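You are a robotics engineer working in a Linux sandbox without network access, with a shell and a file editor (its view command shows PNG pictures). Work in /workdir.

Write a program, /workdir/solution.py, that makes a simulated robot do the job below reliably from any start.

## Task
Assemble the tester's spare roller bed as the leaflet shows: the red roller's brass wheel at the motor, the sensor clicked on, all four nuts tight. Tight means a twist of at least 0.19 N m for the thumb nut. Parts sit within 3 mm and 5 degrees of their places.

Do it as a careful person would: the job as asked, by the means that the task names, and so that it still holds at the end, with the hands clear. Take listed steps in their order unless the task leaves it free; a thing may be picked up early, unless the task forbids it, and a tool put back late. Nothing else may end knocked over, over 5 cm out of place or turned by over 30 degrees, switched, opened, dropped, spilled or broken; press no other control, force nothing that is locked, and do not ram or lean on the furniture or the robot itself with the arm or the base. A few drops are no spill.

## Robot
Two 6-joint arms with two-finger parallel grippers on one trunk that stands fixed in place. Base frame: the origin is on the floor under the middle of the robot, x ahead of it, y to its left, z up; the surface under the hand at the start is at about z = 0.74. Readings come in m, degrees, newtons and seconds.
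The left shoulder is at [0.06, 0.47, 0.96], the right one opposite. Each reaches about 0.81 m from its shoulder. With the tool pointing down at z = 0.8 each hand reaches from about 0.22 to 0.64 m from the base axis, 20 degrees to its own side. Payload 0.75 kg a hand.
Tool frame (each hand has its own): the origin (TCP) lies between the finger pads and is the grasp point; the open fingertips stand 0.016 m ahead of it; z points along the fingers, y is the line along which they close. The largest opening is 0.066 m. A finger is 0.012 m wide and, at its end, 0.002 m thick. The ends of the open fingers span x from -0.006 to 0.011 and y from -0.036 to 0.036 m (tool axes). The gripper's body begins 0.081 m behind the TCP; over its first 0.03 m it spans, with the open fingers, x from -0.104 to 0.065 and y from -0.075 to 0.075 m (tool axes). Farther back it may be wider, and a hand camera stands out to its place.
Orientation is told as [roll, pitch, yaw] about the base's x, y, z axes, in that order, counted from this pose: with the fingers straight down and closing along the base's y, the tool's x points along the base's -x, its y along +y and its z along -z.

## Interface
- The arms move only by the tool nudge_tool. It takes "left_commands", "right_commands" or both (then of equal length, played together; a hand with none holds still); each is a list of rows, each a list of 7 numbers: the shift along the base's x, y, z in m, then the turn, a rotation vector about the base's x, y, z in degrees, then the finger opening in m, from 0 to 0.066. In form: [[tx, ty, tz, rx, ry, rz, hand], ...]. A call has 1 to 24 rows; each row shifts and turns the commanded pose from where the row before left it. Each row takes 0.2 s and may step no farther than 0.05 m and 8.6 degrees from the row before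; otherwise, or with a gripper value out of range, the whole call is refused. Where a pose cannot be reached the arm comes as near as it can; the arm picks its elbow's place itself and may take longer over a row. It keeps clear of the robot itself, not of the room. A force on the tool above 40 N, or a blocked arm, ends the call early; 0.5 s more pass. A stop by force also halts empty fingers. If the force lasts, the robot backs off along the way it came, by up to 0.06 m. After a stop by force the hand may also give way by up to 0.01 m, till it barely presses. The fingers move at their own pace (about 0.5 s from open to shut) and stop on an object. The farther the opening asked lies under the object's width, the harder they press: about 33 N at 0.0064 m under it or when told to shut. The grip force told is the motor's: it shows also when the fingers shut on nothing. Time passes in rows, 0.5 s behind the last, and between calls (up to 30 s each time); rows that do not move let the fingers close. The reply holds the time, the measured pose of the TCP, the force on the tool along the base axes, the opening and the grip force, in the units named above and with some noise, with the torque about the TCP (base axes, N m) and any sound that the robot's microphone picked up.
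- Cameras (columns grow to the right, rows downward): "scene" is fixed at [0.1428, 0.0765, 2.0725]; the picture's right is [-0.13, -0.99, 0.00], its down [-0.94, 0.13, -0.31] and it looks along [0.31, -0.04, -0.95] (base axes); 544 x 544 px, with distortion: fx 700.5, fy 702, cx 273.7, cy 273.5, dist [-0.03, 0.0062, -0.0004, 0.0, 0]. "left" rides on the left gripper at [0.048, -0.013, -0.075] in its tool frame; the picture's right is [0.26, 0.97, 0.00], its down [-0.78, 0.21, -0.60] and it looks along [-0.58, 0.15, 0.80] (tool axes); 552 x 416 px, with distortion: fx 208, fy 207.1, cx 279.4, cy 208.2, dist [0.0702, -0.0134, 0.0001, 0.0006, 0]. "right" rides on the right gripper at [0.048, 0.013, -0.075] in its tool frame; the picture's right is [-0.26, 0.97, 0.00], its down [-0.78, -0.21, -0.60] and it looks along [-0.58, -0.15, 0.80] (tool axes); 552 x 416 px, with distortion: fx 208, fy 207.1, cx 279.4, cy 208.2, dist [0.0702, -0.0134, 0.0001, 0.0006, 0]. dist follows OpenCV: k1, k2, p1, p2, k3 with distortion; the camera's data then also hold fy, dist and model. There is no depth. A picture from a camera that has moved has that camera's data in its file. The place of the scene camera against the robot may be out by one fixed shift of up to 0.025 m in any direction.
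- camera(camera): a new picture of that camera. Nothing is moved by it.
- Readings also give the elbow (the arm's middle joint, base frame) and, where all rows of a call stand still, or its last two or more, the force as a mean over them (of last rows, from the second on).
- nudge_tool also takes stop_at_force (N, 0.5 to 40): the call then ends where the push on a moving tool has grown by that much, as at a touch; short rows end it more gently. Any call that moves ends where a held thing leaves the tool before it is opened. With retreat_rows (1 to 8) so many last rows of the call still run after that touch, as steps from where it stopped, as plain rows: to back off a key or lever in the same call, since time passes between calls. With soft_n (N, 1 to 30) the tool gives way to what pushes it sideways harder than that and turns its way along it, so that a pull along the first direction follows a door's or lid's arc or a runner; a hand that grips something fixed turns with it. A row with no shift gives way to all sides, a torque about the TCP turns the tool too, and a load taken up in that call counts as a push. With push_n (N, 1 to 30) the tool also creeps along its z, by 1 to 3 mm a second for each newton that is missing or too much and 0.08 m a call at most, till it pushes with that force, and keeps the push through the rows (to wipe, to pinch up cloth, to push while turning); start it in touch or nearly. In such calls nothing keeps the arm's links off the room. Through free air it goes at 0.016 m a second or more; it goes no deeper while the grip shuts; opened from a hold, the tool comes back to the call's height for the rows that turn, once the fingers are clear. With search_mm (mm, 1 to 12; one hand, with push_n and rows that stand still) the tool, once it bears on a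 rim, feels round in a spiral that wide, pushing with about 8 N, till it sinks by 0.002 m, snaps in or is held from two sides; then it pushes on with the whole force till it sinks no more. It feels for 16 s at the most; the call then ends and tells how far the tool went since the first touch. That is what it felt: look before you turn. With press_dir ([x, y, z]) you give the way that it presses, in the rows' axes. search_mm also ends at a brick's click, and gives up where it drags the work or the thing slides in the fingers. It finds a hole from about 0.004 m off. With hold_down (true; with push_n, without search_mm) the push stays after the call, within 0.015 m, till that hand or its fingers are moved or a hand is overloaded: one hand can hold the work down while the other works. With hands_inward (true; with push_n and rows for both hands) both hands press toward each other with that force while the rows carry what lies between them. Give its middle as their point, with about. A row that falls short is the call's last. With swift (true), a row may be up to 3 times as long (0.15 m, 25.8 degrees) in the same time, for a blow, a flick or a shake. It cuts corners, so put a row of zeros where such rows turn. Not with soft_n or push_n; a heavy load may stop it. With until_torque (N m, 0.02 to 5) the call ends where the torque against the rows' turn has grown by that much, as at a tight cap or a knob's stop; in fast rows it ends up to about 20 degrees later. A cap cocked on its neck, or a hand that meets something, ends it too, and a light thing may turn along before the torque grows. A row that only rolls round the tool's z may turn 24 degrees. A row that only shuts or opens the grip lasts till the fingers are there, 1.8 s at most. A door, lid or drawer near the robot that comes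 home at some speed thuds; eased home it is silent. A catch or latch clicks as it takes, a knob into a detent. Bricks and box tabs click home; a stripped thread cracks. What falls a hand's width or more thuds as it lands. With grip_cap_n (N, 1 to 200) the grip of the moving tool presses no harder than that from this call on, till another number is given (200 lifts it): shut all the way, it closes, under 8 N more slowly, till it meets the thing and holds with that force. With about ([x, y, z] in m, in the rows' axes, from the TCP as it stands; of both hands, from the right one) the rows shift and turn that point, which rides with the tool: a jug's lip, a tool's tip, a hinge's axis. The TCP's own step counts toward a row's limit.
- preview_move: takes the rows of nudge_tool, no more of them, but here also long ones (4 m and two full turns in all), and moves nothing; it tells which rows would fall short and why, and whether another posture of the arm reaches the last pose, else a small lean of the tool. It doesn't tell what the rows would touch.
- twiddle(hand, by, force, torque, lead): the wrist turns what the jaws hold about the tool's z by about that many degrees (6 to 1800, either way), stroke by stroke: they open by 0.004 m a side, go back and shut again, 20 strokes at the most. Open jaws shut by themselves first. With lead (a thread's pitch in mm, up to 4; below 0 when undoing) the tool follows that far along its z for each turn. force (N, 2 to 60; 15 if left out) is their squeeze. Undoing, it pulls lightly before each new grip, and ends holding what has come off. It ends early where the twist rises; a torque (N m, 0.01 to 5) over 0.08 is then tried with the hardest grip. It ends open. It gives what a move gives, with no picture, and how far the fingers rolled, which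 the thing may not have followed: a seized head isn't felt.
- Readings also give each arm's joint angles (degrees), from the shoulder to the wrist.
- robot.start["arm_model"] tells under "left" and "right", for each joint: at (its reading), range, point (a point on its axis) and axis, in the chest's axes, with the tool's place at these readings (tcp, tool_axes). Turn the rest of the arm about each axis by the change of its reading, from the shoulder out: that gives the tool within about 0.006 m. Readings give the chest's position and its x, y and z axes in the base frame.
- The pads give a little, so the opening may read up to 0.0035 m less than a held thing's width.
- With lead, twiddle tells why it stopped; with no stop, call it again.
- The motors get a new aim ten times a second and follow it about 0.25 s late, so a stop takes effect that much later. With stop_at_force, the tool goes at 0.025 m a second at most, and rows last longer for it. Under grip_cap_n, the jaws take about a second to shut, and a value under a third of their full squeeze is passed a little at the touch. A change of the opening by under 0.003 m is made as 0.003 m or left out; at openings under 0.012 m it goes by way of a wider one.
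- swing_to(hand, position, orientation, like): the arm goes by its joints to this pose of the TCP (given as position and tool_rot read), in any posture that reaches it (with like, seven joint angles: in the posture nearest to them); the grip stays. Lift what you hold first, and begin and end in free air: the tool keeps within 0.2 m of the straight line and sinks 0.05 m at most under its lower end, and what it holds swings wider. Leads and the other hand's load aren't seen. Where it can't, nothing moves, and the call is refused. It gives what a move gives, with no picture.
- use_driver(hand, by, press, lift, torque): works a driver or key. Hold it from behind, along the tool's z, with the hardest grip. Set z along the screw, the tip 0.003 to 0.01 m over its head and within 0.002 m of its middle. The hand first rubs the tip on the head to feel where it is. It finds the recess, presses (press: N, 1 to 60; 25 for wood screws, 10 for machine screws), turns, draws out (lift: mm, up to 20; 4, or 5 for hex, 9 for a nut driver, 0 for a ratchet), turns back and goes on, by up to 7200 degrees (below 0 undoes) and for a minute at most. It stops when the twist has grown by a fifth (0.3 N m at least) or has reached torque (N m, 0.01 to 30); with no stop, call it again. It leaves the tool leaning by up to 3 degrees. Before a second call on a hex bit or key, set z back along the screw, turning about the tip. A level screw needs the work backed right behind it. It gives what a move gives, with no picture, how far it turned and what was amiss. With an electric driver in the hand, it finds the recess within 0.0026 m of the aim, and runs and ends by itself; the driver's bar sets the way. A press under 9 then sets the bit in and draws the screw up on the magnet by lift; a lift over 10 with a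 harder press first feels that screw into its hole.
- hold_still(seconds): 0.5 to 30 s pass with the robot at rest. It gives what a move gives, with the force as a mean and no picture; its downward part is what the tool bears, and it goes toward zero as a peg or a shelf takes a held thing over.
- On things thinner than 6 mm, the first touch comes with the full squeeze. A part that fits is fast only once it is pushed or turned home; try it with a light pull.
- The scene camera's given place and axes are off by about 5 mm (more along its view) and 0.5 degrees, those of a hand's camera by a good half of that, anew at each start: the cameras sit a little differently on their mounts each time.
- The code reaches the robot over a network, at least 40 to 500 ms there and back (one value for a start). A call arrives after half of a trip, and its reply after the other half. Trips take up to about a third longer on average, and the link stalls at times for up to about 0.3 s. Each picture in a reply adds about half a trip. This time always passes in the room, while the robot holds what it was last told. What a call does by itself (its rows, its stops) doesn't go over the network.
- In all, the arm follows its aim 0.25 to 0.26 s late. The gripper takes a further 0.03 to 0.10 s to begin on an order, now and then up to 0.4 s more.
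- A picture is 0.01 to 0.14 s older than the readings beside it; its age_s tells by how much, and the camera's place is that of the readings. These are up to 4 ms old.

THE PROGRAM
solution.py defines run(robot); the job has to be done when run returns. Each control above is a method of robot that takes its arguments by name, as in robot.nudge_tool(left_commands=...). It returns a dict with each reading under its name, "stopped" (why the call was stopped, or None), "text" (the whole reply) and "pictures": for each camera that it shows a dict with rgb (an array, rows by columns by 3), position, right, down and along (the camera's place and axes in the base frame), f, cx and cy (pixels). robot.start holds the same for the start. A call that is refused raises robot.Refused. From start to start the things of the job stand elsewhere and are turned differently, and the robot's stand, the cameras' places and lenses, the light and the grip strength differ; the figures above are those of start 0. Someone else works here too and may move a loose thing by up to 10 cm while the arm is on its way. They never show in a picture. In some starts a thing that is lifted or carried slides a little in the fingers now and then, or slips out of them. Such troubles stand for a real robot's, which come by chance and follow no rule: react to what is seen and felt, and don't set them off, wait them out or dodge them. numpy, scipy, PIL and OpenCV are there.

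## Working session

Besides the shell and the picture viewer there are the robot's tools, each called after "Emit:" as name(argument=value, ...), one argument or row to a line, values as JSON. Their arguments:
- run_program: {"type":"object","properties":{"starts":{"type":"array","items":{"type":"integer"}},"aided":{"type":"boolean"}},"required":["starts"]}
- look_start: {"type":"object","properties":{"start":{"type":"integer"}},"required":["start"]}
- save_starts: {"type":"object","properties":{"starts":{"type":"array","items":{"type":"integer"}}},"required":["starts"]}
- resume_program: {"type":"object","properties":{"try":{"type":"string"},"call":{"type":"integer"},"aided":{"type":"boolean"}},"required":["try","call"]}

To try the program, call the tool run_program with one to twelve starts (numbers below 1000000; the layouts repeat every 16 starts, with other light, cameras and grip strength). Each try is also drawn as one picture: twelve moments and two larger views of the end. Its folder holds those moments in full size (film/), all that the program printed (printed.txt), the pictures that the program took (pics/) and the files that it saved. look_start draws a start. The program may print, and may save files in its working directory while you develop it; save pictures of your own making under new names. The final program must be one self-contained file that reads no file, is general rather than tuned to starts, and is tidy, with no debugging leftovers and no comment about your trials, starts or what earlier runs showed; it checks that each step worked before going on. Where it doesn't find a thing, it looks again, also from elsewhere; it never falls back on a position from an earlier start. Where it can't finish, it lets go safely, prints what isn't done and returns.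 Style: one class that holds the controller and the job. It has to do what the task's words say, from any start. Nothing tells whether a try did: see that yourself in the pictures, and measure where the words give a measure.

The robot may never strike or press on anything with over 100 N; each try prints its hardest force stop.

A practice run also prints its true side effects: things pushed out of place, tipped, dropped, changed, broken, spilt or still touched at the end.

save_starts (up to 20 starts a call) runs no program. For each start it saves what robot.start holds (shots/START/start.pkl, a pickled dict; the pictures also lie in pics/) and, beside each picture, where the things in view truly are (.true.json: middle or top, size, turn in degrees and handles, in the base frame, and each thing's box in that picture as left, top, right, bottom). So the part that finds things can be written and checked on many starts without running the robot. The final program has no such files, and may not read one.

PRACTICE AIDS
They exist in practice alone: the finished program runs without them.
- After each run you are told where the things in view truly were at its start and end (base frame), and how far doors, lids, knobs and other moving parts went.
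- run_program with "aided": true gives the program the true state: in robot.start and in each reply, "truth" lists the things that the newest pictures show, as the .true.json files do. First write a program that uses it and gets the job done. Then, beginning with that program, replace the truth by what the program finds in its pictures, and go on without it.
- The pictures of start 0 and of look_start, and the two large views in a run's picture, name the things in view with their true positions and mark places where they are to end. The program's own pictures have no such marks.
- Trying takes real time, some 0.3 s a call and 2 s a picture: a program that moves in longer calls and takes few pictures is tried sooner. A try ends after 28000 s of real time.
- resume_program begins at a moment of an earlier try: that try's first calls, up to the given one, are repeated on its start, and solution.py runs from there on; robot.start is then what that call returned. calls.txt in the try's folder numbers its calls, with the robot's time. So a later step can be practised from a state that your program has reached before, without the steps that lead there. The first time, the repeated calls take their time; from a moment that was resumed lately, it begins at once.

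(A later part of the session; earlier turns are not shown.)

```bash
cd /workdir; wc -l src/*; cat solution.py; cat src/m_robot.py
```

```text
  113 src/a_geometry.py
  171 src/b_models.py
  197 src/c_vision.py
  107 src/c_wide.py
  118 src/d_kinds.py
  318 src/m_robot.py
   91 src/m_seek.py
  135 src/n_pull.py
  336 src/o_handle.py
  146 src/p_nuts.py
 1732 total
exec(open('/workdir/dev/x5.py').read())
JOINTS = [0, 1, 3, 4, 5, 6]
EASY_RANGE = np.radians([[-165, -95, 10, -100, 20, -168], [165, 66, 165, 100, 118, 168]])
FRICTION_LEAD = 0.9 * np.radians([0.2, 0.83, 0.45, 0.13, 0.26, 0.22])
STIFFNESS = np.array([43, 265, 227, 10.4, 37, 10.4])
WRIST_BEHIND_TOOL, WRIST_REACH, ARM_LENGTH = 0.2, 0.59, 0.601
GRIPPER_BODY = [(x, y * s, -0.09) for x, y in ((0.065, 0.075), (-0.065, 0.075), (-0.104, 0.04))
                for s in (-1, 1)] + [(0.08, 0, -0.065)]
WORK_AREA = np.array(list(product(np.arange(0.26, 0.7, 0.03), np.arange(-0.5, 0.42, 0.03), [TABLE])))
WAIST_LEAD = np.radians(5)
STAND_EDGE = 0.124, 0.8045
WIDE_OPEN = 0.066
FAIR_MERIT = 1.15
TRAVEL_HEIGHT = TABLE + 0.12
STROKE, SLOW_FROM, LEAST_TURN, NUT_GAPE = 300, 2000, 1700, 0.037
SURE_TWIST, FULL_TWIST = 0.27, 0.36
SCENE, BED = slice(18, 24), slice(24, 27)
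FELL_SHORT = "the arm can't get there"
WARNINGS = ("leant on", "the arm touches something"), ("short by", FELL_SHORT)


def stand_gap(T, opening):
    """The room between a hand, taken as six balls, and the edge of the robot's stand."""
    balls = np.array([(0, opening / 2 + 0.006, -0.032, 0.08), (0, opening / 2 + 0.002, -0.079, 0.098),
                      (-0.079, 0.038, -0.13, 0.077)])
    balls = np.r_[balls, balls * (1, -1, 1, 1)]
    beyond = (carry(T, balls[:, :3])[:, ::2] - STAND_EDGE).clip(0)
    return (np.linalg.norm(beyond, axis=1) - balls[:, 3]).min()


def frame_at(x, y, yaw):
    return pose((x, y, PLATE_TOP), yawed(yaw))


class Setback(Exception):
    """A step did not work out."""


class RollerBedJob:
    def __init__(self, robot):
        self.robot = robot
        self.left, self.right = self.arms = self.new_arm("left", 1), self.new_arm("right", -1)
        self.read(robot.start)
        for arm in self.arms:
            reading, arm.aim = forward(arm.model, arm.q)[0], arm.q
            arm.mount = inv(reading) @ make_view(robot.start["pictures"][arm.name]).T
            arm.told_mount = arm.mount
        self.parts, self.fitted, self.misses, self.trays = [], [], [], np.zeros((0, 3))
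        self.least_merit, self.attempt = FAIR_MERIT, 0
        self.reset_state()

    def reset_state(self):
        """Per arm six joint offsets and a shift, then the scene camera's error and the frame's x, y, yaw."""
        arm_doubt = np.r_[np.radians([1, 1, 1, 2.5, 2.5, 2.5]), [4 * MM] * 3]
        scene_doubt = np.r_[[15 * MM] * 3, np.radians([0.5] * 3)]
        self.doubt = np.diag(np.r_[arm_doubt, arm_doubt, scene_doubt, 1, 1, 1] ** 2)
        self.state, self.calibrated = np.zeros(27), False

    def new_arm(self, name, side):
        told, chest = self.robot.start["arm_model"][name], self.robot.start["chest position"]
        model = Record(zero=np.radians(told["at"])[JOINTS], axes=unit(np.array(told["axis"]))[JOINTS],
                       points=np.add(told["point"], chest)[JOINTS],
                       limits=np.radians(np.add(told["range"], (1.5, -1.5)))[JOINTS].T,
                       home=pose(np.add(told["tcp"], chest), squared_up(told["tool_axes"])))
        first = 0 if side > 0 else 9
        return Record(name=name, side=side, model=model, shoulder=model.points[1], sag=np.zeros(6),
                      offsets=slice(first, first + 6), shift=slice(first + 6, first + 9),
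                      opening=WIDE_OPEN, held=None, parked=False)

    # Where the hands truly are

    def read(self, reply):
        self.reply = reply
        for arm in self.arms:
            R = Rotation.from_euler("xyz", reply[arm.name + "_tool_rot"], degrees=True).as_matrix()
            q = np.radians(reply[arm.name + "_joint angles"])[JOINTS]
            arm.q = inverse(arm.model, pose(reply[arm.name + "_position"], R @ DOWN), q)
            arm.width = reply[arm.name + "_grip_width"]

    def tool(self, arm, q=None, state=None):
        q, state = arm.q if q is None else q, self.state if state is None else state
        return pose(state[arm.shift]) @ forward(arm.model, q + state[arm.offsets])[0]

    def wrist_for(self, arm, goal):
        """The way from the shoulder to the wrist when the tool is at the goal."""
        return carry(goal, (0, 0, -WRIST_BEHIND_TOOL)) - self.state[arm.shift] - arm.shoulder

    def stretch(self, arm, goal):
        return np.linalg.norm(self.wrist_for(arm, goal))

    def joints_for(self, arm, goal, q=None):
        """The joint angles that bring the tool to the goal, or as near as the arm is long."""
        offsets, wrist = self.state[arm.offsets], self.wrist_for(arm, goal)
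        if q is None:
            roll = wrap(heading(-goal[:3, 0]) - heading(wrist))
            q = np.array([-arm.side * heading(wrist), 0.25, 1.35, 0, 1.55, arm.side * roll])
        short = unit(wrist) * max(0, np.linalg.norm(wrist) - ARM_LENGTH)
        return inverse(arm.model, pose(-self.state[arm.shift] - short) @ goal, q + offsets) - offsets

    def reaches(self, arm, goal, rises=(0,)):
        """Whether the tool can take this pose, raised by each of these heights."""
        if any(self.stretch(arm, pose(UP * rise) @ goal) > WRIST_REACH for rise in rises):
            return False
        q = self.joints_for(arm, goal)
        in_range = np.all((EASY_RANGE[0] < q) & (q < EASY_RANGE[1]))
        return in_range and stand_gap(forward(arm.model, q)[0], 0.04) > 4 * MM

    def awkwardness(self, arm, goal, rises):
        if not self.reaches(arm, goal, rises):
            return np.inf
        return (10 * (1 + goal[2, 2]) + 0.1 * self.joints_for(arm, goal)[5] ** 2
                + 50 * max(0, self.stretch(arm, goal) - 0.565)
                + 50 * max(0, 0.025 - stand_gap(goal, 0.03)))

    def leaning(self, arm, point, yaw=None, rises=(0,)):
        """The most upright pose at a point; by default the camera is on the shoulder's side."""
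        outward = heading(point - arm.shoulder)
        upright = yawed(outward if yaw is None else yaw) @ DOWN
        for lean in np.radians(np.arange(0, 60, 2)):
            goal = pose(point, turn(yawed(outward) @ (0, -lean, 0)) @ upright)
            if self.reaches(arm, goal, rises):
                return goal
        raise Setback("a place is out of reach")

    # Moving

    def allowed(self, arm, q, margin):
        """The aim q, moved off the robot's stand and into the joints' ranges."""
        T, opening = forward(arm.model, q)[0], max(arm.opening, arm.width)
        while stand_gap(T, opening) < margin:
            T[0, 3] += MM
        return inverse(arm.model, T, q).clip(*arm.model.limits)

    def rest(self, arm):
        """Aims the arm at where it is, which makes its commanded pose known again."""
        arm.aim = self.allowed(arm, arm.q + arm.sag, 2 * MM)
        T = forward(arm.model, arm.aim)[0]
        angles = Rotation.from_matrix(T[:3, :3] @ DOWN).as_euler("xyz", degrees=True)
        self.read(self.robot.swing_to(hand=arm.name, position=T[:3, 3].tolist(),
                                      orientation=angles.tolist(),
                                      like=self.reply[arm.name + "_joint angles"]))

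    def send(self, aims, margin=0, most_turn=8.4, **options):
        """Plays joint aims, given by arm name; returns why they weren't all played, or None."""
        arms = [arm for arm in self.arms if arm.name in aims]
        steps = []
        for arm in arms:
            path = [arm.aim] + [self.allowed(arm, q, margin) for q in aims[arm.name]]
            poses = [forward(arm.model, q)[0] for q in path]
            steps.append([gap(A, B) for A, B in zip(poses, poses[1:])])
            arm.aim, arm.parked = path[-1], False
        steps = np.array(steps)
        steps[..., 3:] = np.degrees(steps[..., 3:])
        lengths = np.linalg.norm(steps.reshape(len(arms), -1, 2, 3), axis=3) / (0.048, most_turn)
        pieces = lengths.max((0, 2)).astype(int) + 1
        steps = np.repeat(steps / pieces[:, None], pieces, axis=1)
        for first in range(0, steps.shape[1], 24):
            rows = {arm.name + "_commands": [[*row, arm.opening] for row in own.tolist()]
                    for arm, own in zip(arms, steps[:, first:first + 24])}
            self.read(self.robot.nudge_tool(**rows, **options))
            remarks = [meaning for words, meaning in WARNINGS if words in self.reply["text"]]
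            trouble = self.reply["stopped"] or next(iter(remarks), None)
            if trouble:
                for arm in self.arms:
                    self.rest(arm)
                return trouble
        return None

    def route(self, arm, goal, q, step, count=1):
        """Joint angles along the straight way from q to the goal."""
        start, end = self.tool(arm, q)[:3, 3], self.joints_for(arm, goal)
        if np.abs(gap(self.tool(arm, end), goal)).max() > 0.02:
            raise Setback("a place is out of reach")
        line = goal[:3, 3] - start
        count = max(count, int(max(np.linalg.norm(line) / step, np.abs(end - q).max() / 0.12)) + 1)
        path = []
        for t in np.arange(1, count + 1) / count:
            blend = q + t * (end - q)
            T = pose(start + t * line, self.tool(arm, blend)[:3, :3])
            path.append(self.joints_for(arm, T, blend))
        return path

    def aims_along(self, arm, path):
        """Aims that lead each joint through its friction and make up for its sag."""
        way = np.clip(np.diff([arm.q, *path], axis=0) * len(path) / np.radians(0.12), -1, 1)
        lead = way * FRICTION_LEAD
        return np.array([arm.q + lead[0], *(path + lead), path[-1] + lead[-1], path[-1]]) + arm.sag

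    def move(self, arm, *goals, step=0.03, free=True):
        """Takes the tool through the goals; a move in free air also shows how the arm sags."""
        for margin in (0, 0.012, 0.035):
            path = [arm.q]
            for goal in goals:
                path += self.route(arm, goal, path[-1], step)
            trouble = self.send({arm.name: self.aims_along(arm, path[1:])}, margin)
            if trouble != FELL_SHORT:
                break
        if trouble:
            raise Setback(trouble)
        if free:
            arm.sag = arm.sag + (arm.aim - arm.sag - arm.q) * (0.4 if len(path) < 5 else 0.7)

    def give(self, arm):
        """How far the joints' aims have to lead for each newton of downward push."""
        return -forward(arm.model, arm.q)[1][2] / STIFFNESS

    def press(self, arm, *newtons):
        """Bears straight down with each of these forces in turn, from where the tool is."""
        self.send({arm.name: arm.q + arm.sag + np.outer(newtons, self.give(arm))})

    def roll(self, arm, degrees, step=23, **options):
        """Turns the last joint alone, clockwise as seen from above; False if it was stopped."""
        angles = np.r_[np.linspace(0, degrees, int(abs(degrees) / step) + 2)[1:], degrees, degrees]
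        aims = arm.aim - np.outer(np.radians(angles), arm.side * np.eye(6)[5])
        return not self.send({arm.name: aims}, most_turn=24, **options)

    def settle(self, arm, goal, within=1.5 * MM, tries=5):
        """Repeats a move until the tool rests close to the goal."""
        for _ in range(tries):
            error = gap(self.tool(arm), goal)
            if np.linalg.norm(error * (1, 1, 0.5, 0.03, 0.03, 0.03)) < within:
                return
            self.move(arm, goal)

    def raised(self, arm, T, height):
        """The pose lifted to at least this height, and drawn in as far as the reach demands."""
        T = pose(UP * max(0, height - T[2, 3])) @ T
        inward = unit((arm.shoulder - T[:3, 3]) * (1, 1, 0))
        for distance in np.arange(0, 0.1, 0.004):
            if self.reaches(arm, pose(distance * inward) @ T):
                return pose(distance * inward) @ T
        return T

    def travel(self, arm, goal):
        here = self.tool(arm)
        self.move(arm, self.raised(arm, here, TRAVEL_HEIGHT), self.raised(arm, goal, TRAVEL_HEIGHT),
                  goal, step=0.04)

    def park(self, but=None):
        for arm in self.arms:
            if arm is not but and not arm.parked:
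                self.travel(arm, self.leaning(arm, np.array([0.3, 0.48 * arm.side, 1.0])))
                arm.parked = True

    def grip(self, arm, opening, **options):
        arm.opening = opening
        rows = {arm.name + "_commands": [[0, 0, 0, 0, 0, 0, opening]] * 3}
        self.read(self.robot.nudge_tool(**rows, **options))

    # Seeing

    def look(self, arm=None):
        """A view from a hand's camera, or else from the scene camera."""
        name = arm.name if arm else "scene"
        view = make_view(self.robot.camera(camera=name)["pictures"][name])
        view.arm, view.told = arm, view.T
        if arm:
            view.q = arm.q = inverse(arm.model, view.told @ inv(arm.told_mount), arm.q)
            cover(view, finger_shape(arm.width), inv(arm.mount))
        view.T = self.eye(view, self.state)
        if not arm:
            for other in self.arms:
                cover(view, self.bulk(other), inv(view.T))
        return view

    def bulk(self, arm):
        """An arm as three rough solids."""
        tool, cube = self.tool(arm), 0.04 * np.array(list(product((-1, 1), repeat=3)))
        elbow, wrist = self.reply[arm.name + "_elbow"], carry(tool, (0, 0, -WRIST_BEHIND_TOOL))
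        hand = np.r_[GRIPPER_BODY, cube / 2, cube + (0.07, 0, -0.08)]
        return Record(solids=[np.r_[cube + arm.shoulder, cube + elbow], np.r_[cube + elbow, cube + wrist],
                              np.r_[cube + wrist, carry(tool, hand)]])

    def eye(self, view, state):
        if view.arm:
            return self.tool(view.arm, view.q, state) @ view.arm.mount
        return pose(state[SCENE][:3]) @ view.told @ pose(R=turn(state[SCENE][3:]))

    def bed(self, state=None):
        return frame_at(*(self.state if state is None else state)[BED])

    def bed_shape(self):
        return joined([(FRAME.shape, pose())] + [(part.kind.shape, part.seat) for part in self.fitted])

    def find_fingers(self, arm):
        """Learns from the open fingers in its picture how the camera sits on the hand."""
        view = make_view(self.robot.camera(camera=arm.name)["pictures"][arm.name])
        fit = search(view, finger_shape(arm.width), inv(arm.told_mount), spread(3, 0.3))
        if fit.score > 0.65:
            arm.mount = inv(fit.T)
        return fit.score > 0.65

    def foresee(self, view, state):
        """The frame's pose in the view, how it depends on the state, and what the state misses."""
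        T = inv(self.eye(view, state)) @ self.bed(state)
        slopes = [untwist(inv(T) @ inv(self.eye(view, x)) @ self.bed(x)) * 1e5
                  for x in state + 1e-5 * np.eye(len(state))]
        return T, np.transpose(slopes), spread(0.7, 0.2, about=inv(T))

    def sight_frame(self, view):
        """Fits the frame in a view and corrects the state; returns its pose as seen, or None."""
        T, H, noise = self.foresee(view, self.state)
        held = view.arm and view.arm.held
        others = [(held.kind.shape, inv(view.arm.mount @ T) @ held.in_hand)] if held else []
        fit = search(view, self.bed_shape(), T, H @ self.doubt @ H.T + noise, others)
        if fit.score < 0.42 or fit.support < 40:
            return None
        noise = noise + np.linalg.inv(fit.information + np.eye(6))
        state = self.state
        for _ in range(3):
            T, H, _ = self.foresee(view, state)
            gain = self.doubt @ H.T @ np.linalg.inv(H @ self.doubt @ H.T + noise)
            state = self.state + gain @ (untwist(inv(T) @ fit.T) + H @ (state - self.state))
        self.state, self.doubt = state, self.doubt - gain @ H @ self.doubt
        view.T = self.eye(view, state)
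        return view.T @ fit.T

    def loosen_frame(self, mm, degrees):
        self.doubt[BED, BED] += np.diag([mm * MM, mm * MM, np.radians(degrees)]) ** 2
```

```bash
cd /workdir; cat src/m_seek.py
```

```text
    # Finding things

    def overlook(self):
        """The scene camera's view of the table; a parked arm that is in its way swings inward meanwhile."""
        self.park()
        eye = np.array(self.robot.start["pictures"]["scene"]["position"])
        arm = max(self.arms, key=lambda arm: arm.side * eye[1])
        if hidden(with_planes(self.bulk(arm)), eye, WORK_AREA).mean() < 0.02:
            return self.look()
        parked = arm.aim
        self.send({arm.name: np.linspace(parked, parked + 1.5 * np.eye(6)[0], 12)[1:]})
        view = self.look()
        arm.parked = not self.send({arm.name: np.linspace(arm.aim, parked, 12)[1:]})
        return view

    def overviews(self):
        """Views of the table: the scene camera's, then more and more from the raised hands."""
        yield self.overlook()
        for arm in self.arms[::-1]:
            self.park(but=arm)
            arm.opening = WIDE_OPEN
            for bearing, distance in product((0.35, 0.9), (0.6, 0.45, 0.3)):
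                point = arm.shoulder + yawed(-arm.side * bearing) @ (distance, 0, 0.03)
                self.travel(arm, self.leaning(arm, point))
                yield self.look(arm)

    def find_frame(self):
        for view in self.overviews():
            if self.doubt[BED, BED].max() < 0.1 and self.sight_frame(view) is not None:
                return
            best = max(spot(view, flatten(view), FRAME, 2), key=lambda frame: frame.merit)
            state, doubt = self.state.copy(), self.doubt.copy()
            self.state[BED] = *best.T[:2, 3], heading(best.T[:3, 0])
            self.doubt[BED] = self.doubt[:, BED] = 0
            self.loosen_frame(40, 4)
            if best.merit > 0.7 and self.sight_frame(view) is not None:
                return
            self.state, self.doubt = state, doubt
        raise Setback("the frame wasn't found")

    def spot_parts(self, view, kinds):
        """Adds the loose parts of these kinds that show; after a setback also those on the frame."""
        if not self.attempt:
            cover(view, Record(solids=self.bed_shape().solids[1:]), inv(view.T) @ self.bed())
        flat = flatten(view)
        if not view.arm:
            self.trays = tray_points(flat)
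        for kind in kinds:
            wanted = sum(k is kind for k, _ in LEAFLET[len(self.fitted):])
            found = spot(view, flat, kind, wanted + (8 if self.attempt else 3)) if wanted else []
            found = [part for part in found if not self.belongs_to_bed(view, part)]
            for part in found:
                part.merit -= 0.2 * sum(k is kind and np.linalg.norm((T - part.footing)[:2, 3]) < 0.015
                                         for k, T in self.misses)
            found.sort(key=lambda part: -part.merit)
            for part in found[:wanted]:
                if part.merit > self.least_merit:
                    self.note(part, view.T[:3, 3] - part.T[:3, 3])

    def belongs_to_bed(self, view, part):
        """Whether what was spotted is in fact a fitted part or a rail."""
        rails = [(0, y * MM, RAIL_TOP * MM) for y in (-RAIL_Y, RAIL_Y)]
        places = carry(inv(view.T) @ self.bed(), rails + [other.seat[:3, 3] for other in self.fitted])
        sight = unit(carry(inv(view.T), part.T[:3, 3]))
        return np.linalg.norm(np.cross(places, sight), axis=1).min() < 0.012

    def note(self, part, sight):
        """Lists a loose part. One on the frame comes first, and may lie at any height along the sight."""
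        x, y, _ = carry(inv(self.bed()), part.T[:3, 3]) / MM
        if abs(x) > 125 or abs(y - 18) > 107:
            self.parts.append(part)
        else:
            part.lifts = [pose(sight / sight[2] * height * MM) for height in range(0, 53, 13)]
            part.T = part.lifts[2] @ part.footing @ part.kind.stances[0]
            self.parts.insert(0, part)

    def survey(self):
        self.parts = []
        self.spot_parts(self.overlook(), (SENSOR, DRIVE_ROLLER, IDLE_ROLLER, BAR, NUT))

    def find(self, kind):
        """The likeliest loose part of a kind; if none is known, looks for one all over the table."""
        views = self.overviews()
        while not any(part.kind is kind for part in self.parts):
            view = next(views, None)
            if view is None:
                self.least_merit -= 0.08
                raise Setback(f"no {kind.name} was found")
            self.spot_parts(view, [kind])
        return next(part for part in self.parts if part.kind is kind)
```

```bash
cd /workdir; cat src/o_handle.py
```

```text
    # Picking up and putting down

    def fit_loose(self, view, part, T, doubt):
        """Fits a loose part near the pose T; a fit that lies within the bed counts for nothing."""
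        others = [(other.kind.shape, inv(T) @ other.T) for other in self.parts
                  if other is not part and np.linalg.norm((other.T - part.T)[:3, 3]) < 0.12]
        fit = search(view, part.kind.shape, inv(view.T) @ T, doubt, others)
        solid, eye = part.kind.shape.solids[0], inv(self.bed()) @ view.T
        core = carry(eye @ fit.T, between(solid.min(0), solid.max(0), 9)[2:-2])
        if hidden(self.bed_shape(), eye[:3, 3], core).mean() > 0.5:
            fit.score = fit.support = 0
        return fit

    def accept(self, view, part, fit):
        """Takes a loose part's pose from a fit; False if it lies further along than was thought."""
        if fit.score < 0.35 or fit.support < 15:
            self.misses.append((part.kind, part.footing))
            raise Setback(f"the {part.kind.name} isn't where it was seen")
        slid = slid_along(view, part.kind.shape, fit)
        part.T = view.T @ (slid or fit).T
        if slid:
            part.footing = pose((part.T - view.T @ fit.T)[:3, 3] * (1, 1, 0)) @ part.footing
        return not slid

    def size_up(self, view, part):
        """Finds out which way a spotted part lies: level if that fits well, or else aslant."""
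        kind, options = part.kind, []
        ways = [(T, 1) for T in kind.stances] + [(T, kind.tumble_weight) for T in kind.tumbles]
        for slack, trust in ((1, 1), (6, 0.85)):
            for lift, (stance, weight) in product(part.lifts, ways):
                T = lift @ part.footing @ stance
                fit = self.fit_loose(view, part, T, spread((6, 6, 5), tilt_of(kind, T, slack)))
                options.append((trust * weight * evidence(fit), fit))
            best = max(options, key=lambda option: option[0])[1]
            if best.score > 0.6 and len(part.lifts) == 1:
                break
        return self.accept(view, part, best)

    def sight_part(self, view, part, mm, most_tilt=90):
        doubt = spread(mm, tilt_of(part.kind, part.T).clip(0, most_tilt))
        if not self.accept(view, part, self.fit_loose(view, part, part.T, doubt)):
            raise Setback(f"the {part.kind.name} has moved")

    def sight_held(self, view):
        arm, part = view.arm, view.arm.held
        pads = inv(part.as_gripped) @ pose((0, 0, 0.01))
        doubt = spread((part.kind.lengthwise, 0.3, 2), (0.5, 4, 1), about=pads)
        fit = search(view, part.kind.shape, inv(arm.mount) @ part.as_gripped, doubt)
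        if fit.score < 0.33:
            raise Setback(f"the {part.kind.name} doesn't sit in the hand as it should")
        part.in_hand = arm.mount @ fit.T
        return fit

    def check_grip(self, arm):
        """Makes sure that a long part is held by its middle, and the brass wheel is at the expected end."""
        view, part = self.look(arm), arm.held
        fit = self.sight_held(view)
        slid = slid_along(view, part.kind.shape, fit)
        if slid:
            part.in_hand = arm.mount @ slid.T
            raise Setback(f"the {part.kind.name} isn't held by its middle")
        if part.kind is DRIVE_ROLLER:
            expected, reverse = (evidence(refine(view, part.kind.shape, T, T, spread(0.5, 0.2)))
                                 for T in (fit.T, fit.T @ turned(180)))
            if reverse > expected + 3:
                raise Setback("the red roller is the other way round")

    def surroundings(self, part):
        return np.r_[self.obstacles(but=part), surface(self.bed_shape(), self.bed())[::2]]

    def crowding(self, goal, opening, obstacles):
        """How much nearer than 6 mm the open fingers or the gripper's body come to something."""
        x, y, z = carry(inv(goal), obstacles).T / MM
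        fingers = np.max([abs(x - 2) - 10, abs(y) - opening / MM / 2 - 9 + 0.43 * z, z - 17], 0)
        body = np.max([abs(x + 12) - 92, abs(y) - 75, z + 75], 0)
        table = (carry(goal, GRIPPER_BODY)[:, 2].min() - TABLE) / MM - 20
        return max(0, 6 - min(fingers.min(), body.min(), table))

    def best_seat(self, arm, seats, grip, rise):
        """Among equal seats on the frame, the handiest for this grip, and its cost."""
        costs = [self.awkwardness(arm, self.bed() @ seat @ grip, (0, rise)) for seat in seats]
        return seats[np.argmin(costs)], min(costs)

    def choose_grip(self, part, grips, seats=None):
        """The handiest arm and grip to take a part with, and to seat it with; None if there is none."""
        obstacles, options = self.surroundings(part), []
        whim = np.random.default_rng(self.attempt)  # so that a new attempt goes about it differently
        for arm, grip in product(self.arms, grips):
            goal = part.T @ grip
            if goal[2, 2] < -0.64:
                cost = self.awkwardness(arm, goal, (0, 0.03)) + 15 * goal[2, 1] ** 2
                options.append((cost + 0.4 * self.attempt * whim.random(), arm, grip))
        best, lowest = None, 40
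        for cost, arm, grip in sorted(options, key=lambda option: option[0]):
            if cost < lowest:
                opening = width_in(part.kind.shape, grip) + part.kind.gape
                cost += self.crowding(part.T @ grip, opening, obstacles)
            if cost < lowest:
                cost += self.best_seat(arm, seats, grip, 0.03)[1] if seats else laying_cost(part.kind, grip)
            if cost < lowest:
                best, lowest = (arm, grip), cost
        return best

    def stand_off(self, arm, part, grip):
        """Takes the open hand to where it sees all of a part."""
        arm.opening = WIDE_OPEN
        length = np.ptp(carry(inv(grip), part.kind.shape.points)[:, 0])
        goal = part.T @ grip @ pose(-0.4 * length * arm.mount[:3, 2])
        self.travel(arm, self.raised(arm, goal, part.T[2, 3] + 0.075))

    def hover(self, part, seats):
        """Brings a hand over a part; returns it, a grip, and whether that can seat it."""
        direct = self.choose_grip(part, part.kind.grips, seats)
        choice = direct or self.choose_grip(part, part.kind.rough_grips)
        if not choice:
            self.misses.append((part.kind, part.footing))
            raise Setback(f"the {part.kind.name} is out of reach")
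        arm, grip = choice
        self.park(but=arm)
        self.stand_off(arm, part, grip)
        return arm, grip, direct is not None

    def sidestep(self, view, part, grip):
        """After a setback, the grip is shifted if that lets a finger in between the part and a rim."""
        if not self.attempt:
            return grip
        obstacles = np.r_[self.surroundings(part), tray_points(flatten(view))]
        whims = (2 + 0.7 * self.attempt * np.random.default_rng(self.attempt).random(3)) - (2, 0, 0)
        grips = [grip @ pose((0, side * part.kind.leeway, 0)) for side in (0, -1, 1)]
        costs = [self.crowding(part.T @ G, view.arm.opening, obstacles) for G in grips]
        return grips[np.argmin(costs + whims)]

    def pick(self, arm, part, grip):
        kind, view = part.kind, self.look(arm)
        self.sight_part(view, part, 3)
        arm.opening = width_in(kind.shape, grip) + kind.gape
        entry = self.sidestep(view, part, grip)
        self.move(arm, self.raised(arm, part.T @ entry @ pose((0, 0, -0.03)), 0))
        self.sight_part(self.look(arm), part, (kind.lengthwise, 2, 2), 2)
        goal = part.T @ entry
        self.move(arm, goal, step=0.015, free=False)
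        self.settle(arm, goal, within=1.2 * MM, tries=2)
        if gap(goal, self.tool(arm))[2] > 4.5 * MM:
            raise Setback(f"the fingers don't get down to the {kind.name}")
        self.grip(arm, 0)
        gauge = np.ptp(kind.shape.solids[0], axis=0)[abs(grip[:3, 1]).argmax()]
        if not -3.5 * MM < arm.width - gauge < 1.8 * MM:
            raise Setback(f"the {kind.name} wasn't gripped")
        part.in_hand = part.as_gripped = inv(self.tool(arm)) @ part.T
        part.in_hand[1, 3] = inv(grip)[1, 3]
        arm.held = part
        self.move(arm, self.raised(arm, self.tool(arm), goal[2, 3] + 0.04), step=0.015)

    def slide(self, arm, point, way):
        """Draws a part along the table with the shut fingertips on this point of its top."""
        tool = self.leaning(arm, point + way + FINGERTIPS, rises=(0, 0.03))
        touch = pose(point, tool[:3, :3]) @ pose((-0.008, 0, 0) - FINGERTIPS)
        arm.opening = 0
        self.travel(arm, pose(UP * 0.025) @ touch)
        self.settle(arm, pose(UP * 0.008) @ touch)
        self.move(arm, pose(UP * -0.002) @ touch, step=0.004, free=False)
        path = self.route(arm, pose(way) @ self.tool(arm), arm.q, 0.004)
        self.send({arm.name: self.aims_along(arm, path) + 12 * self.give(arm)})
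        self.move(arm, self.raised(arm, pose(UP * 0.03) @ self.tool(arm), 0), step=0.01)

    def make_room(self, view, bar):
        """Slides a bar away from a tray's rim that leaves no room for a finger; whether it had to."""
        corners = carry(bar.T, BAR.shape.solids[0])
        axes = pose(corners.mean(0), yawed(heading(bar.T[:3, 0])))
        x, y, z = carry(inv(axes), np.r_[self.trays, tray_points(flatten(view))]).T
        beside = (abs(x) < 0.015) & (abs(y) < 0.024) & (z > 0)
        if beside.any():
            top = np.r_[axes[:2, 3], np.sort(corners[:, 2])[4:].mean()]
            rim = y[beside][abs(y[beside]).argmin()]
            self.slide(view.arm, top, (rim - 0.04 * np.sign(y[beside].mean())) * axes[:3, 1])
        return beside.any()

    def free_place(self, arm):
        """The tool's pose that lays the held part on a clear and handy piece of the table."""
        part, options = arm.held, []
        corners = carry(part.in_hand, np.vstack(part.kind.shape.solids))
        tips = np.array(list(product((-0.006, 0.009), (-arm.width / 2 - 0.007, arm.width / 2 + 0.007), [0.016])))
        obstacles = self.surroundings(part)[:, :2]
        spots = np.array(list(product(np.arange(0.28, 0.5, 0.02), arm.side * np.arange(0.1, 0.44, 0.02))))
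        for (rest, cost), yaw in product(part.kind.rests, range(0, 360, 30)):
            goal = turned(yaw) @ rest @ inv(part.in_hand)
            if goal[2, 2] > -0.5:
                continue
            held, body = carry(goal, np.r_[corners, tips]), carry(goal, GRIPPER_BODY)
            floor = min(held[:, 2].min(), body[:, 2].min() - 0.012)
            drop = held[:len(corners), 2].min() - floor
            footprint = np.r_[held, body[body[:, 2] < floor + 0.08]][:, :2]
            sides = ConvexHull(footprint).equations
            beyond = (obstacles @ sides[:, :2].T + sides[:, 2]) - (spots @ sides[:, :2].T)[:, None]
            room = np.min([beyond.max(2).min(1), spots[:, 0] + held[:, 0].min() - 0.17,
                           0.52 - abs(spots[:, 1]) - abs(held[:, 1]).max()], 0)
            wrists = spots + carry(goal, (0, 0, -WRIST_BEHIND_TOOL))[:2]
            costs = (300 * (0.035 - room).clip(0) + 100 * (0.27 - wrists[:, 0]).clip(0)
                     + 10 * abs(np.linalg.norm(wrists - arm.shoulder[:2], axis=1) - 0.4))
            goal = pose((*spots[costs.argmin()], TABLE - floor)) @ goal
            options.append((cost + costs.min() + 300 * drop + self.awkwardness(arm, goal, (0, 0.05)), goal))
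        cost, goal = min(options, key=lambda option: option[0], default=(np.inf, None))
        if cost == np.inf:
            raise Setback(f"there is no place to lay the {part.kind.name} down")
        return goal

    def set_down(self, arm):
        goal = self.free_place(arm)
        self.travel(arm, pose(UP * 0.025) @ goal)
        self.settle(arm, pose(UP * 0.015) @ goal, within=3 * MM)
        self.move(arm, goal, step=0.005, free=False)
        self.let_go(arm)

    def let_go(self, arm):
        self.press(arm, 0)
        arm.held = None
        self.grip(arm, arm.width + 0.008)
        self.move(arm, self.raised(arm, self.tool(arm) @ pose((0, 0, -0.03)), 0), step=0.01)

    # Fitting the parts

    def aim_at(self, arm, seat):
        """Looks at the held part and the frame; returns the tool's pose that seats the part."""
        view = self.look(arm)
        self.sight_held(view)
        return self.see_frame(view) @ seat @ inv(arm.held.in_hand)

    def approaches(self, arm, seat, mouth, aside=(1.2, 1.2)):
        """Again and again lines the held part up over the mouth of its seat, later a little aside."""
        self.settle(arm, pose(UP * (mouth + 0.007)) @ self.aim_at(arm, seat), within=3 * MM)
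        for way in ((0, 0), (0, 0), (1, 0), (-1, 0), (0, 1), (0, -1), (0, 0), (2, 0), (-2, 0), (0, 0)):
            goal = self.aim_at(arm, pose((*np.multiply(way, aside) * MM, 0)) @ seat)
            above = pose(UP * (mouth + 0.004)) @ goal
            self.settle(arm, above, within=0.8 * MM)
            yield goal
            self.move(arm, pose(UP * 0.002) @ above, step=0.004, free=False)
        raise Setback(f"the {arm.held.kind.name} won't go on")

    def lower(self, arm, goal, height):
        """Lowers the held part to this height over its seat; whether it got there."""
        self.move(arm, pose(UP * (height - 0.003)) @ goal, step=0.004, free=False)
        return gap(goal, self.tool(arm))[2] < height + 0.004

    def looks_seated(self, arm, seat, within):
        return gap(self.aim_at(arm, seat), self.tool(arm))[2] < within

    def holds_fast(self, arm):
        """Tries the held part with a light pull."""
        here = self.tool(arm)
        self.move(arm, pose(UP * 0.006) @ here, step=0.003, free=False)
        return gap(here, self.tool(arm))[2] < 0.0025

    def click_sensor(self, arm, seat):
        for goal in self.approaches(arm, seat, 0.008):
            if self.lower(arm, goal, 0.001):
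                for force in (25, 32):
                    self.press(arm, 8, 16, 22, force, force, force)
                    if "snap" in self.reply["text"]:
                        return
                if self.holds_fast(arm):
                    return

    def lay_roller(self, arm, seat):
        for goal in self.approaches(arm, seat, 0.014):
            if self.lower(arm, goal, 0) and self.looks_seated(arm, seat, 0.004):
                return

    def lay_bar(self, arm, seat):
        """Once on its studs, the bar is kept outward so that it can't land on a roller's end."""
        outward = pose(1.8 * MM * np.sign(seat[1, 3]) * self.bed()[:3, 1])
        for goal in self.approaches(arm, seat, 0.02, aside=(2.4, 1.2)):
            stages = (goal, 0.011), (outward @ goal, 0.007), (outward @ goal, 0.002)
            if all(self.lower(arm, *stage) for stage in stages) and self.looks_seated(arm, seat, 0.0065):
                return

    def start_nut(self, arm, seat):
        for goal in self.approaches(arm, seat, 0):
            if not self.lower(arm, goal, -0.001):
                continue
            stud = pose(carry(goal, arm.held.in_hand[:3, 3]))
            self.move(arm, *(stud @ pose(UP * -0.003) @ turned(-angle) @ inv(stud) @ goal
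                             for angle in (8, 16, 24)), free=False)
            if self.holds_fast(arm):
                return

    def fetch(self, kind, seats):
        """Picks a part up so that it can be seated, laying it down anew as often as that takes."""
        for turn_no in range(7):
            part = self.find(kind)
            view = self.look(self.hover(part, seats)[0])
            if not self.size_up(view, part):
                continue
            if not (kind is BAR and turn_no < 2 and self.make_room(view, part)):
                arm, grip, direct = self.hover(part, seats)
                self.pick(arm, part, grip)
                if direct:
                    return arm, part
                self.set_down(arm)
            self.survey()
        raise Setback(f"the {kind.name} can't be gripped so that it fits")

    def stays_seated(self, arm, part):
        """Looks from above whether a roller or bar that was let go lies in its seat."""
        part.T = self.bed() @ part.seat
        self.stand_off(arm, part, inv(part.in_hand))
        view = self.look(arm)
        guess = inv(view.T) @ self.see_frame(view) @ part.seat
        fit = search(view, part.kind.shape, guess, spread(2, part.kind.tilt), [(self.bed_shape(), inv(part.seat))])
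        corners = part.kind.shape.solids[0]
        error = np.linalg.norm(carry(fit.T, corners) - carry(guess, corners), axis=1).max()
        return fit.score > 0.45 and error < 6 * MM and not slid_along(view, part.kind.shape, fit)

    def fit_part(self, kind, seat):
        """Fetches a part and seats it; if it doesn't stay there, it is listed as a loose one again."""
        seats = [seat @ T for T in kind.alike]
        arm, part = self.fetch(kind, seats)
        self.check_grip(arm)
        part.seat, cost = self.best_seat(arm, seats, inv(part.in_hand), 0)
        if cost == np.inf:
            raise Setback(f"the {kind.name} can't be seated from this grip")
        self.travel(arm, self.raised(arm, self.bed() @ part.seat @ inv(part.in_hand), PLATE_TOP + 0.085))
        methods = {SENSOR.name: self.click_sensor, BAR.name: self.lay_bar, NUT.name: self.start_nut}
        try:
            methods.get(kind.name, self.lay_roller)(arm, part.seat)
        except Setback:
            if kind is SENSOR or arm.width > 5 * MM:  # else it left the fingers and may be in its seat
                raise
        self.parts = [other for other in self.parts if other is not part]
        self.let_go(arm)
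        if kind is SENSOR or kind is NUT or self.stays_seated(arm, part):
            part.turned, part.missed, self.least_merit = 0, 0, FAIR_MERIT
            self.fitted.append(part)
        else:
            part.footing = pose(UP * (TABLE - PLATE_TOP)) @ self.bed() @ pose(seat[:3, 3] * (1, 1, 0))
            self.note(part, UP)
```

```bash
cd /workdir; cat src/n_pull.py src/p_nuts.py
```

```text
    # Pulling the frame within reach

    def study_frame(self, arm):
        """Looks at the frame from three sides, which shows how the arm's readings are off."""
        self.park(but=arm)
        seen = 0
        for height, swing in ((0.16, 0), (0.12, 0.8), (0.1, -0.8)):
            middle = self.bed()[:3, 3]
            outward = heading(middle - arm.shoulder)
            point = middle + yawed(outward + swing / 2) @ (-0.07, 0, height)
            self.travel(arm, self.leaning(arm, point, outward + swing))
            seen += self.sight_frame(self.look(arm)) is not None
        if seen < 2:
            raise Setback("the frame isn't where it was seen")

    def obstacles(self, but=None):
        parts = [surface(part.kind.shape, part.T) for part in self.parts if part is not but]
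        return np.vstack([*parts, self.trays, UP])

    def unhandiness(self, spots):
        """How far (mm) the places on the frame are out of easy reach, for rows of x, y, yaw."""
        def placed(points):
            flat = np.array(points)[:, :2] @ (1, 1j)
            return (spots[:, :2] @ (1, 1j))[:, None] + np.exp(1j * spots[:, 2:]) * flat

        def beyond(arm, points, reach):
            return (abs(placed(points) - arm.shoulder[:2] @ (1, 1j)) - reach).clip(0) / MM

        left, right = (beyond(arm, STUDS, 0.575) for arm in self.arms)
        near = sum(weight * (x - placed(STUDS).real).clip(0) / MM
                   for x, weight in ((0.245, 1), (0.265, 0.3)))
        bars = beyond(self.right, STUDS * (0, 1, 1), 0.575)
        rollers = beyond(self.left, [(x * MM, 0) for x in NOTCHES], 0.585)
        middle = beyond(self.right, [(0, 0)], 0.575)
        return (np.c_[near, np.minimum(left, right), middle].sum(1)
                + 0.15 * bars.sum(1) + 0.08 * rollers.sum(1) + 0.02 * right.sum(1))

    def best_spot(self):
        """Where to pull the frame along a clear straight way, and what that gains."""
        here = self.state[BED]
        square = here[2] - wrap(here[2], np.pi / 2)
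        spots = np.array(list(product(np.arange(0.3, 0.42, 0.005), np.arange(-0.08, 0.07, 0.005), [square])))
        points = self.obstacles()[:, :2] @ (1, 1j)
        points = points[abs(points - (here[:2] @ (1, 1j) + 0.35) / 2) < 0.32]
        cost = self.unhandiness(spots)
        for t in np.arange(0.125, 1.1, 0.125):
            way = here + t * (spots - here)
            local = (points - (way[:, :2] @ (1, 1j))[:, None]) * np.exp(-1j * way[:, 2:]) - 0.0185j
            outside = np.maximum(abs(local.real) - 0.114, abs(local.imag) - 0.0956)
            cost += 0.3 * (10 - outside.min(1, initial=1) / MM).clip(0)
        return spots[cost.argmin()], self.unhandiness(here[None])[0] - cost.min()

    def take_frame(self):
        """Each hand grips one of the two nearest rail ends."""
        bed = self.bed()
        teeth = sorted(STUDS * (0.945, 1, 0.32), key=lambda tooth: carry(bed, tooth)[0])[:2]
        teeth = np.array(sorted(teeth, key=lambda tooth: -carry(bed, tooth)[1]))
        width = 0.016 if teeth[0, 1] == teeth[1, 1] else 0.0345
        if teeth[:, 1].min() > 0:
            teeth[:, 0] = teeth[:, 0].clip(-0.05)  # clear of the motor
        across = np.degrees(heading(teeth[0] - teeth[1]))
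        for arm, tooth in zip(self.arms, teeth):
            options = [pose(tooth) @ grip_at(-2, across + 90 * (arm.side - 1), lean, roll)
                       for roll in (0, -6, 6, -12, 12) for lean in range(22, 46, 2)]
            grip = next((G for G in options if self.reaches(arm, bed @ G, (0, 0.04))), None)
            if grip is None:
                raise Setback("the frame is out of reach")
            arm.opening = width + 0.011
            self.travel(arm, pose(UP * 0.045) @ bed @ grip)
            goal = self.see_frame(self.look(arm)) @ grip
            self.settle(arm, pose(UP * 0.025) @ goal)
            self.move(arm, goal, step=0.015)
            self.settle(arm, goal, within=2.5 * MM)
        for arm in self.arms:
            self.grip(arm, 0)
        if any(abs(arm.width - width) > 4 * MM for arm in self.arms):
            raise Setback("the frame isn't in the fingers")

    def feel_frame(self, held):
        """Takes the held frame's place from where the fingertips are; returns how far it has come."""
        ends = [carry(self.tool(arm), FINGERTIPS) for arm in self.arms]
        teeth = [carry(grip, FINGERTIPS) for grip in held]
        yaw = heading(ends[0] - ends[1]) - heading(teeth[0] - teeth[1])
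        x, y, _ = np.mean(ends, 0) - yawed(yaw) @ np.mean(teeth, 0)
        change = wrap((x, y, yaw) - self.state[BED])
        self.state[BED] += change
        return np.linalg.norm(change[:2])

    def pull_frame(self, spot):
        """Pulls in short stages; the aims lead by as much as the soft joints fall behind."""
        start = self.state[BED].copy()
        self.take_frame()
        self.loosen_frame(8, 3)
        held = [inv(self.bed()) @ self.tool(arm) for arm in self.arms]
        widths = [arm.width for arm in self.arms]
        way = (spot - start) * (1, 1, 0)
        leads, steer = np.zeros((2, 6)), np.zeros(3)
        for arm, lead in zip(self.arms, leads):
            sideways = np.cross(unit(self.tool(arm)[:3, 3] - arm.shoulder), unit(way))[2]
            lead[0] = -arm.side * WAIST_LEAD * sideways
        stages = int(np.linalg.norm(way) / 0.025) + 1
        for stage in range(1, stages + 5):
            wanted, aims = start + min(stage / stages, 1) * (spot - start), {}
            for arm, lead, grip in zip(self.arms, leads, held):
                aim = self.joints_for(arm, frame_at(*wanted + steer) @ grip) + lead + arm.sag
                aims[arm.name] = np.linspace(arm.aim, aim, 5)[1:]
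            if self.send(aims):
                break
            progress, behind = self.feel_frame(held), wanted - self.state[BED]
            if stage >= stages and min(5 * progress, np.linalg.norm(behind * (1, 0.6, 0.06))) < 4 * MM:
                break
            for arm, lead, grip in zip(self.arms, leads, held):
                lag = self.joints_for(arm, frame_at(*wanted) @ grip) - arm.q
                lead[:] = (lead + 0.6 * lag).clip(-1.2 * WAIST_LEAD, 1.2 * WAIST_LEAD)
            steer[2] = np.clip(steer[2] + behind[2], -0.12, 0.12)
        self.send({arm.name: [arm.q + arm.sag] for arm in self.arms})
        for arm, width in zip(self.arms, widths):
            self.grip(arm, width + 0.011)
        self.park()

    def see_frame(self, view):
        bed = self.sight_frame(view)
        if bed is None:
            raise Setback("the frame isn't where it was seen")
        return bed

    def bring_frame_near(self):
        for worthwhile in (10, 30, 30):
            spot, gain = self.best_spot()
            if gain < worthwhile:
                return
            self.park()
            self.pull_frame(spot)
            self.find_frame()

    # Screwing the nuts down

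    def twist_on(self, arm):
        return self.reply[arm.name + "_ft_torque"][2]

    def take_nut(self, arm, nut, tool):
        """Centres the upright tool on a nut that is on its stud, and grips it."""
        sunk = min(0.5 + THREAD_PITCH * nut.turned / 360, STUD_TOP - RAIL_TOP - BAR_HEIGHT)
        nut.seat[2, 3] = (STUD_TOP + NUT_HEIGHT - sunk) * MM
        view = self.look(arm)
        guess = inv(view.T) @ self.bed() @ nut.seat
        fit = search(view, NUT.shape, guess, spread((3, 3, 1), (0.5, 0.5, 0.01)))
        nut.missed = nut.missed + 1 if fit.score < 0.42 else 0
        if nut.missed > 1:
            self.fitted.pop()
        if nut.missed:
            raise Setback("the nut doesn't show on its stud")
        goal = pose((view.T @ fit.T)[:3, 3]) @ grip_at(-11, np.degrees(heading(-tool[:3, 0])))
        if gap(goal, self.tool(arm))[2] > 0.01:
            self.settle(arm, pose(UP * 0.02) @ goal)
        self.settle(arm, goal, within=1.2 * MM)
        self.grip(arm, 0)
        if not 0.02 < arm.width < 0.028:
            raise Setback("the nut wasn't gripped")
        self.press(arm, 0)

    def run_nut(self, arm, nut):
        """One long stroke, slower near the seat; whether the nut came up against something."""
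        pieces = 1 if nut.turned + STROKE < SLOW_FROM else 2
        for _ in range(pieces):
            before = arm.q[5]
            step = 23 if nut.turned + STROKE / pieces < SLOW_FROM else 8
            free = self.roll(arm, STROKE / pieces, step, until_torque=0.15)
            nut.turned += abs(np.degrees(arm.q[5] - before))
            if not free or self.twist_on(arm) > 0.2:
                return True
        return False

    def wring_nut(self, arm):
        """Turns on in small steps until the nut is tight or the pads slip; returns the highest twist."""
        highest = 0
        for _ in range(8):
            self.roll(arm, 4, step=2)
            highest = max(highest, self.twist_on(arm))
            if highest > FULL_TWIST:
                break
        return highest

    def screw_down(self, nut):
        top = (self.bed() @ nut.seat)[:3, 3]
        arm = min(self.arms, key=lambda arm: np.linalg.norm(top - arm.shoulder))
        above = pose(top + UP * 0.03) @ grip_at(-11, np.degrees(heading(top - arm.shoulder)) + STROKE / 2)
        if self.stretch(arm, above) > WRIST_REACH + 0.01:
            raise Setback("the nut is out of reach")
        self.park(but=arm)
        arm.opening = NUT_GAPE
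        self.travel(arm, above)
        self.settle(arm, above, within=3 * MM)
        snug, twists = False, []
        for _ in range(20):
            self.take_nut(arm, nut, above)
            if snug:
                twists.append(self.wring_nut(arm))
                snug = twists[-1] > 0.17
            else:
                snug = self.run_nut(arm, nut)
            self.grip(arm, NUT_GAPE)
            if max(twists, default=0) > FULL_TWIST or sum(t > SURE_TWIST for t in twists) > 2:
                self.move(arm, pose(UP * 0.03) @ self.tool(arm), step=0.01)
                if nut.turned < LEAST_TURN:
                    raise Setback("a nut is tight before it is down")
                return
            self.roll(arm, arm.side * np.degrees(arm.aim[5]) - STROKE / 2)
        raise Setback("the nut doesn't get tight")

    # The job

    def recover(self):
        """Puts away what a hand holds, withdraws, and looks at everything anew."""
        for arm in self.arms:
            self.rest(arm)
            if arm.held and arm.width > 0.005:
                self.move(arm, self.raised(arm, self.tool(arm), TRAVEL_HEIGHT), step=0.01)
                self.set_down(arm)
            arm.held = None
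            if arm.opening == 0:
                self.grip(arm, min(arm.width + 0.008, WIDE_OPEN))
        self.park()

    def persist(self, step, *arguments):
        """Does a step; after a setback it starts afresh, and after every third it calibrates anew."""
        for self.attempt in range(10):
            try:
                if self.attempt:
                    self.recover()
                if not self.calibrated or self.attempt in (3, 6, 9):
                    self.calibrate()
                elif self.attempt:
                    self.loosen_frame(3, 1)
                    self.find_frame()
                    self.survey()
                return step(*arguments)
            except (Setback, self.robot.Refused) as setback:
                reason = setback
        raise Setback(reason)

    def calibrate(self):
        self.reset_state()
        for arm in self.arms:
            self.rest(arm)
            self.find_fingers(arm)
        self.find_frame()
        for arm in self.arms:
            self.study_frame(arm)
        self.find_frame()
        self.survey()
        self.calibrated = True

    def add_part(self, index):
        kind, seat = LEAFLET[index]
        for _ in range(3):
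            if len(self.fitted) == index:
                self.fit_part(kind, seat)
        if len(self.fitted) == index:
            raise Setback(f"the {kind.name} doesn't stay in its seat")
        if kind is NUT:
            self.screw_down(self.fitted[index])

    def assemble(self):
        done = 0
        try:
            self.persist(self.bring_frame_near)
            for done in range(len(LEAFLET)):
                self.persist(self.add_part, done)
            print("The roller bed is assembled.")
        except Setback as setback:
            print(f"Stopped: {setback}. Not done:", ", ".join(kind.name for kind, _ in LEAFLET[done:]))
        try:
            self.recover()
        except (Setback, self.robot.Refused) as setback:
            print(f"The hands aren't parked: {setback}.")


def run(robot):
    RollerBedJob(robot).assemble()
```

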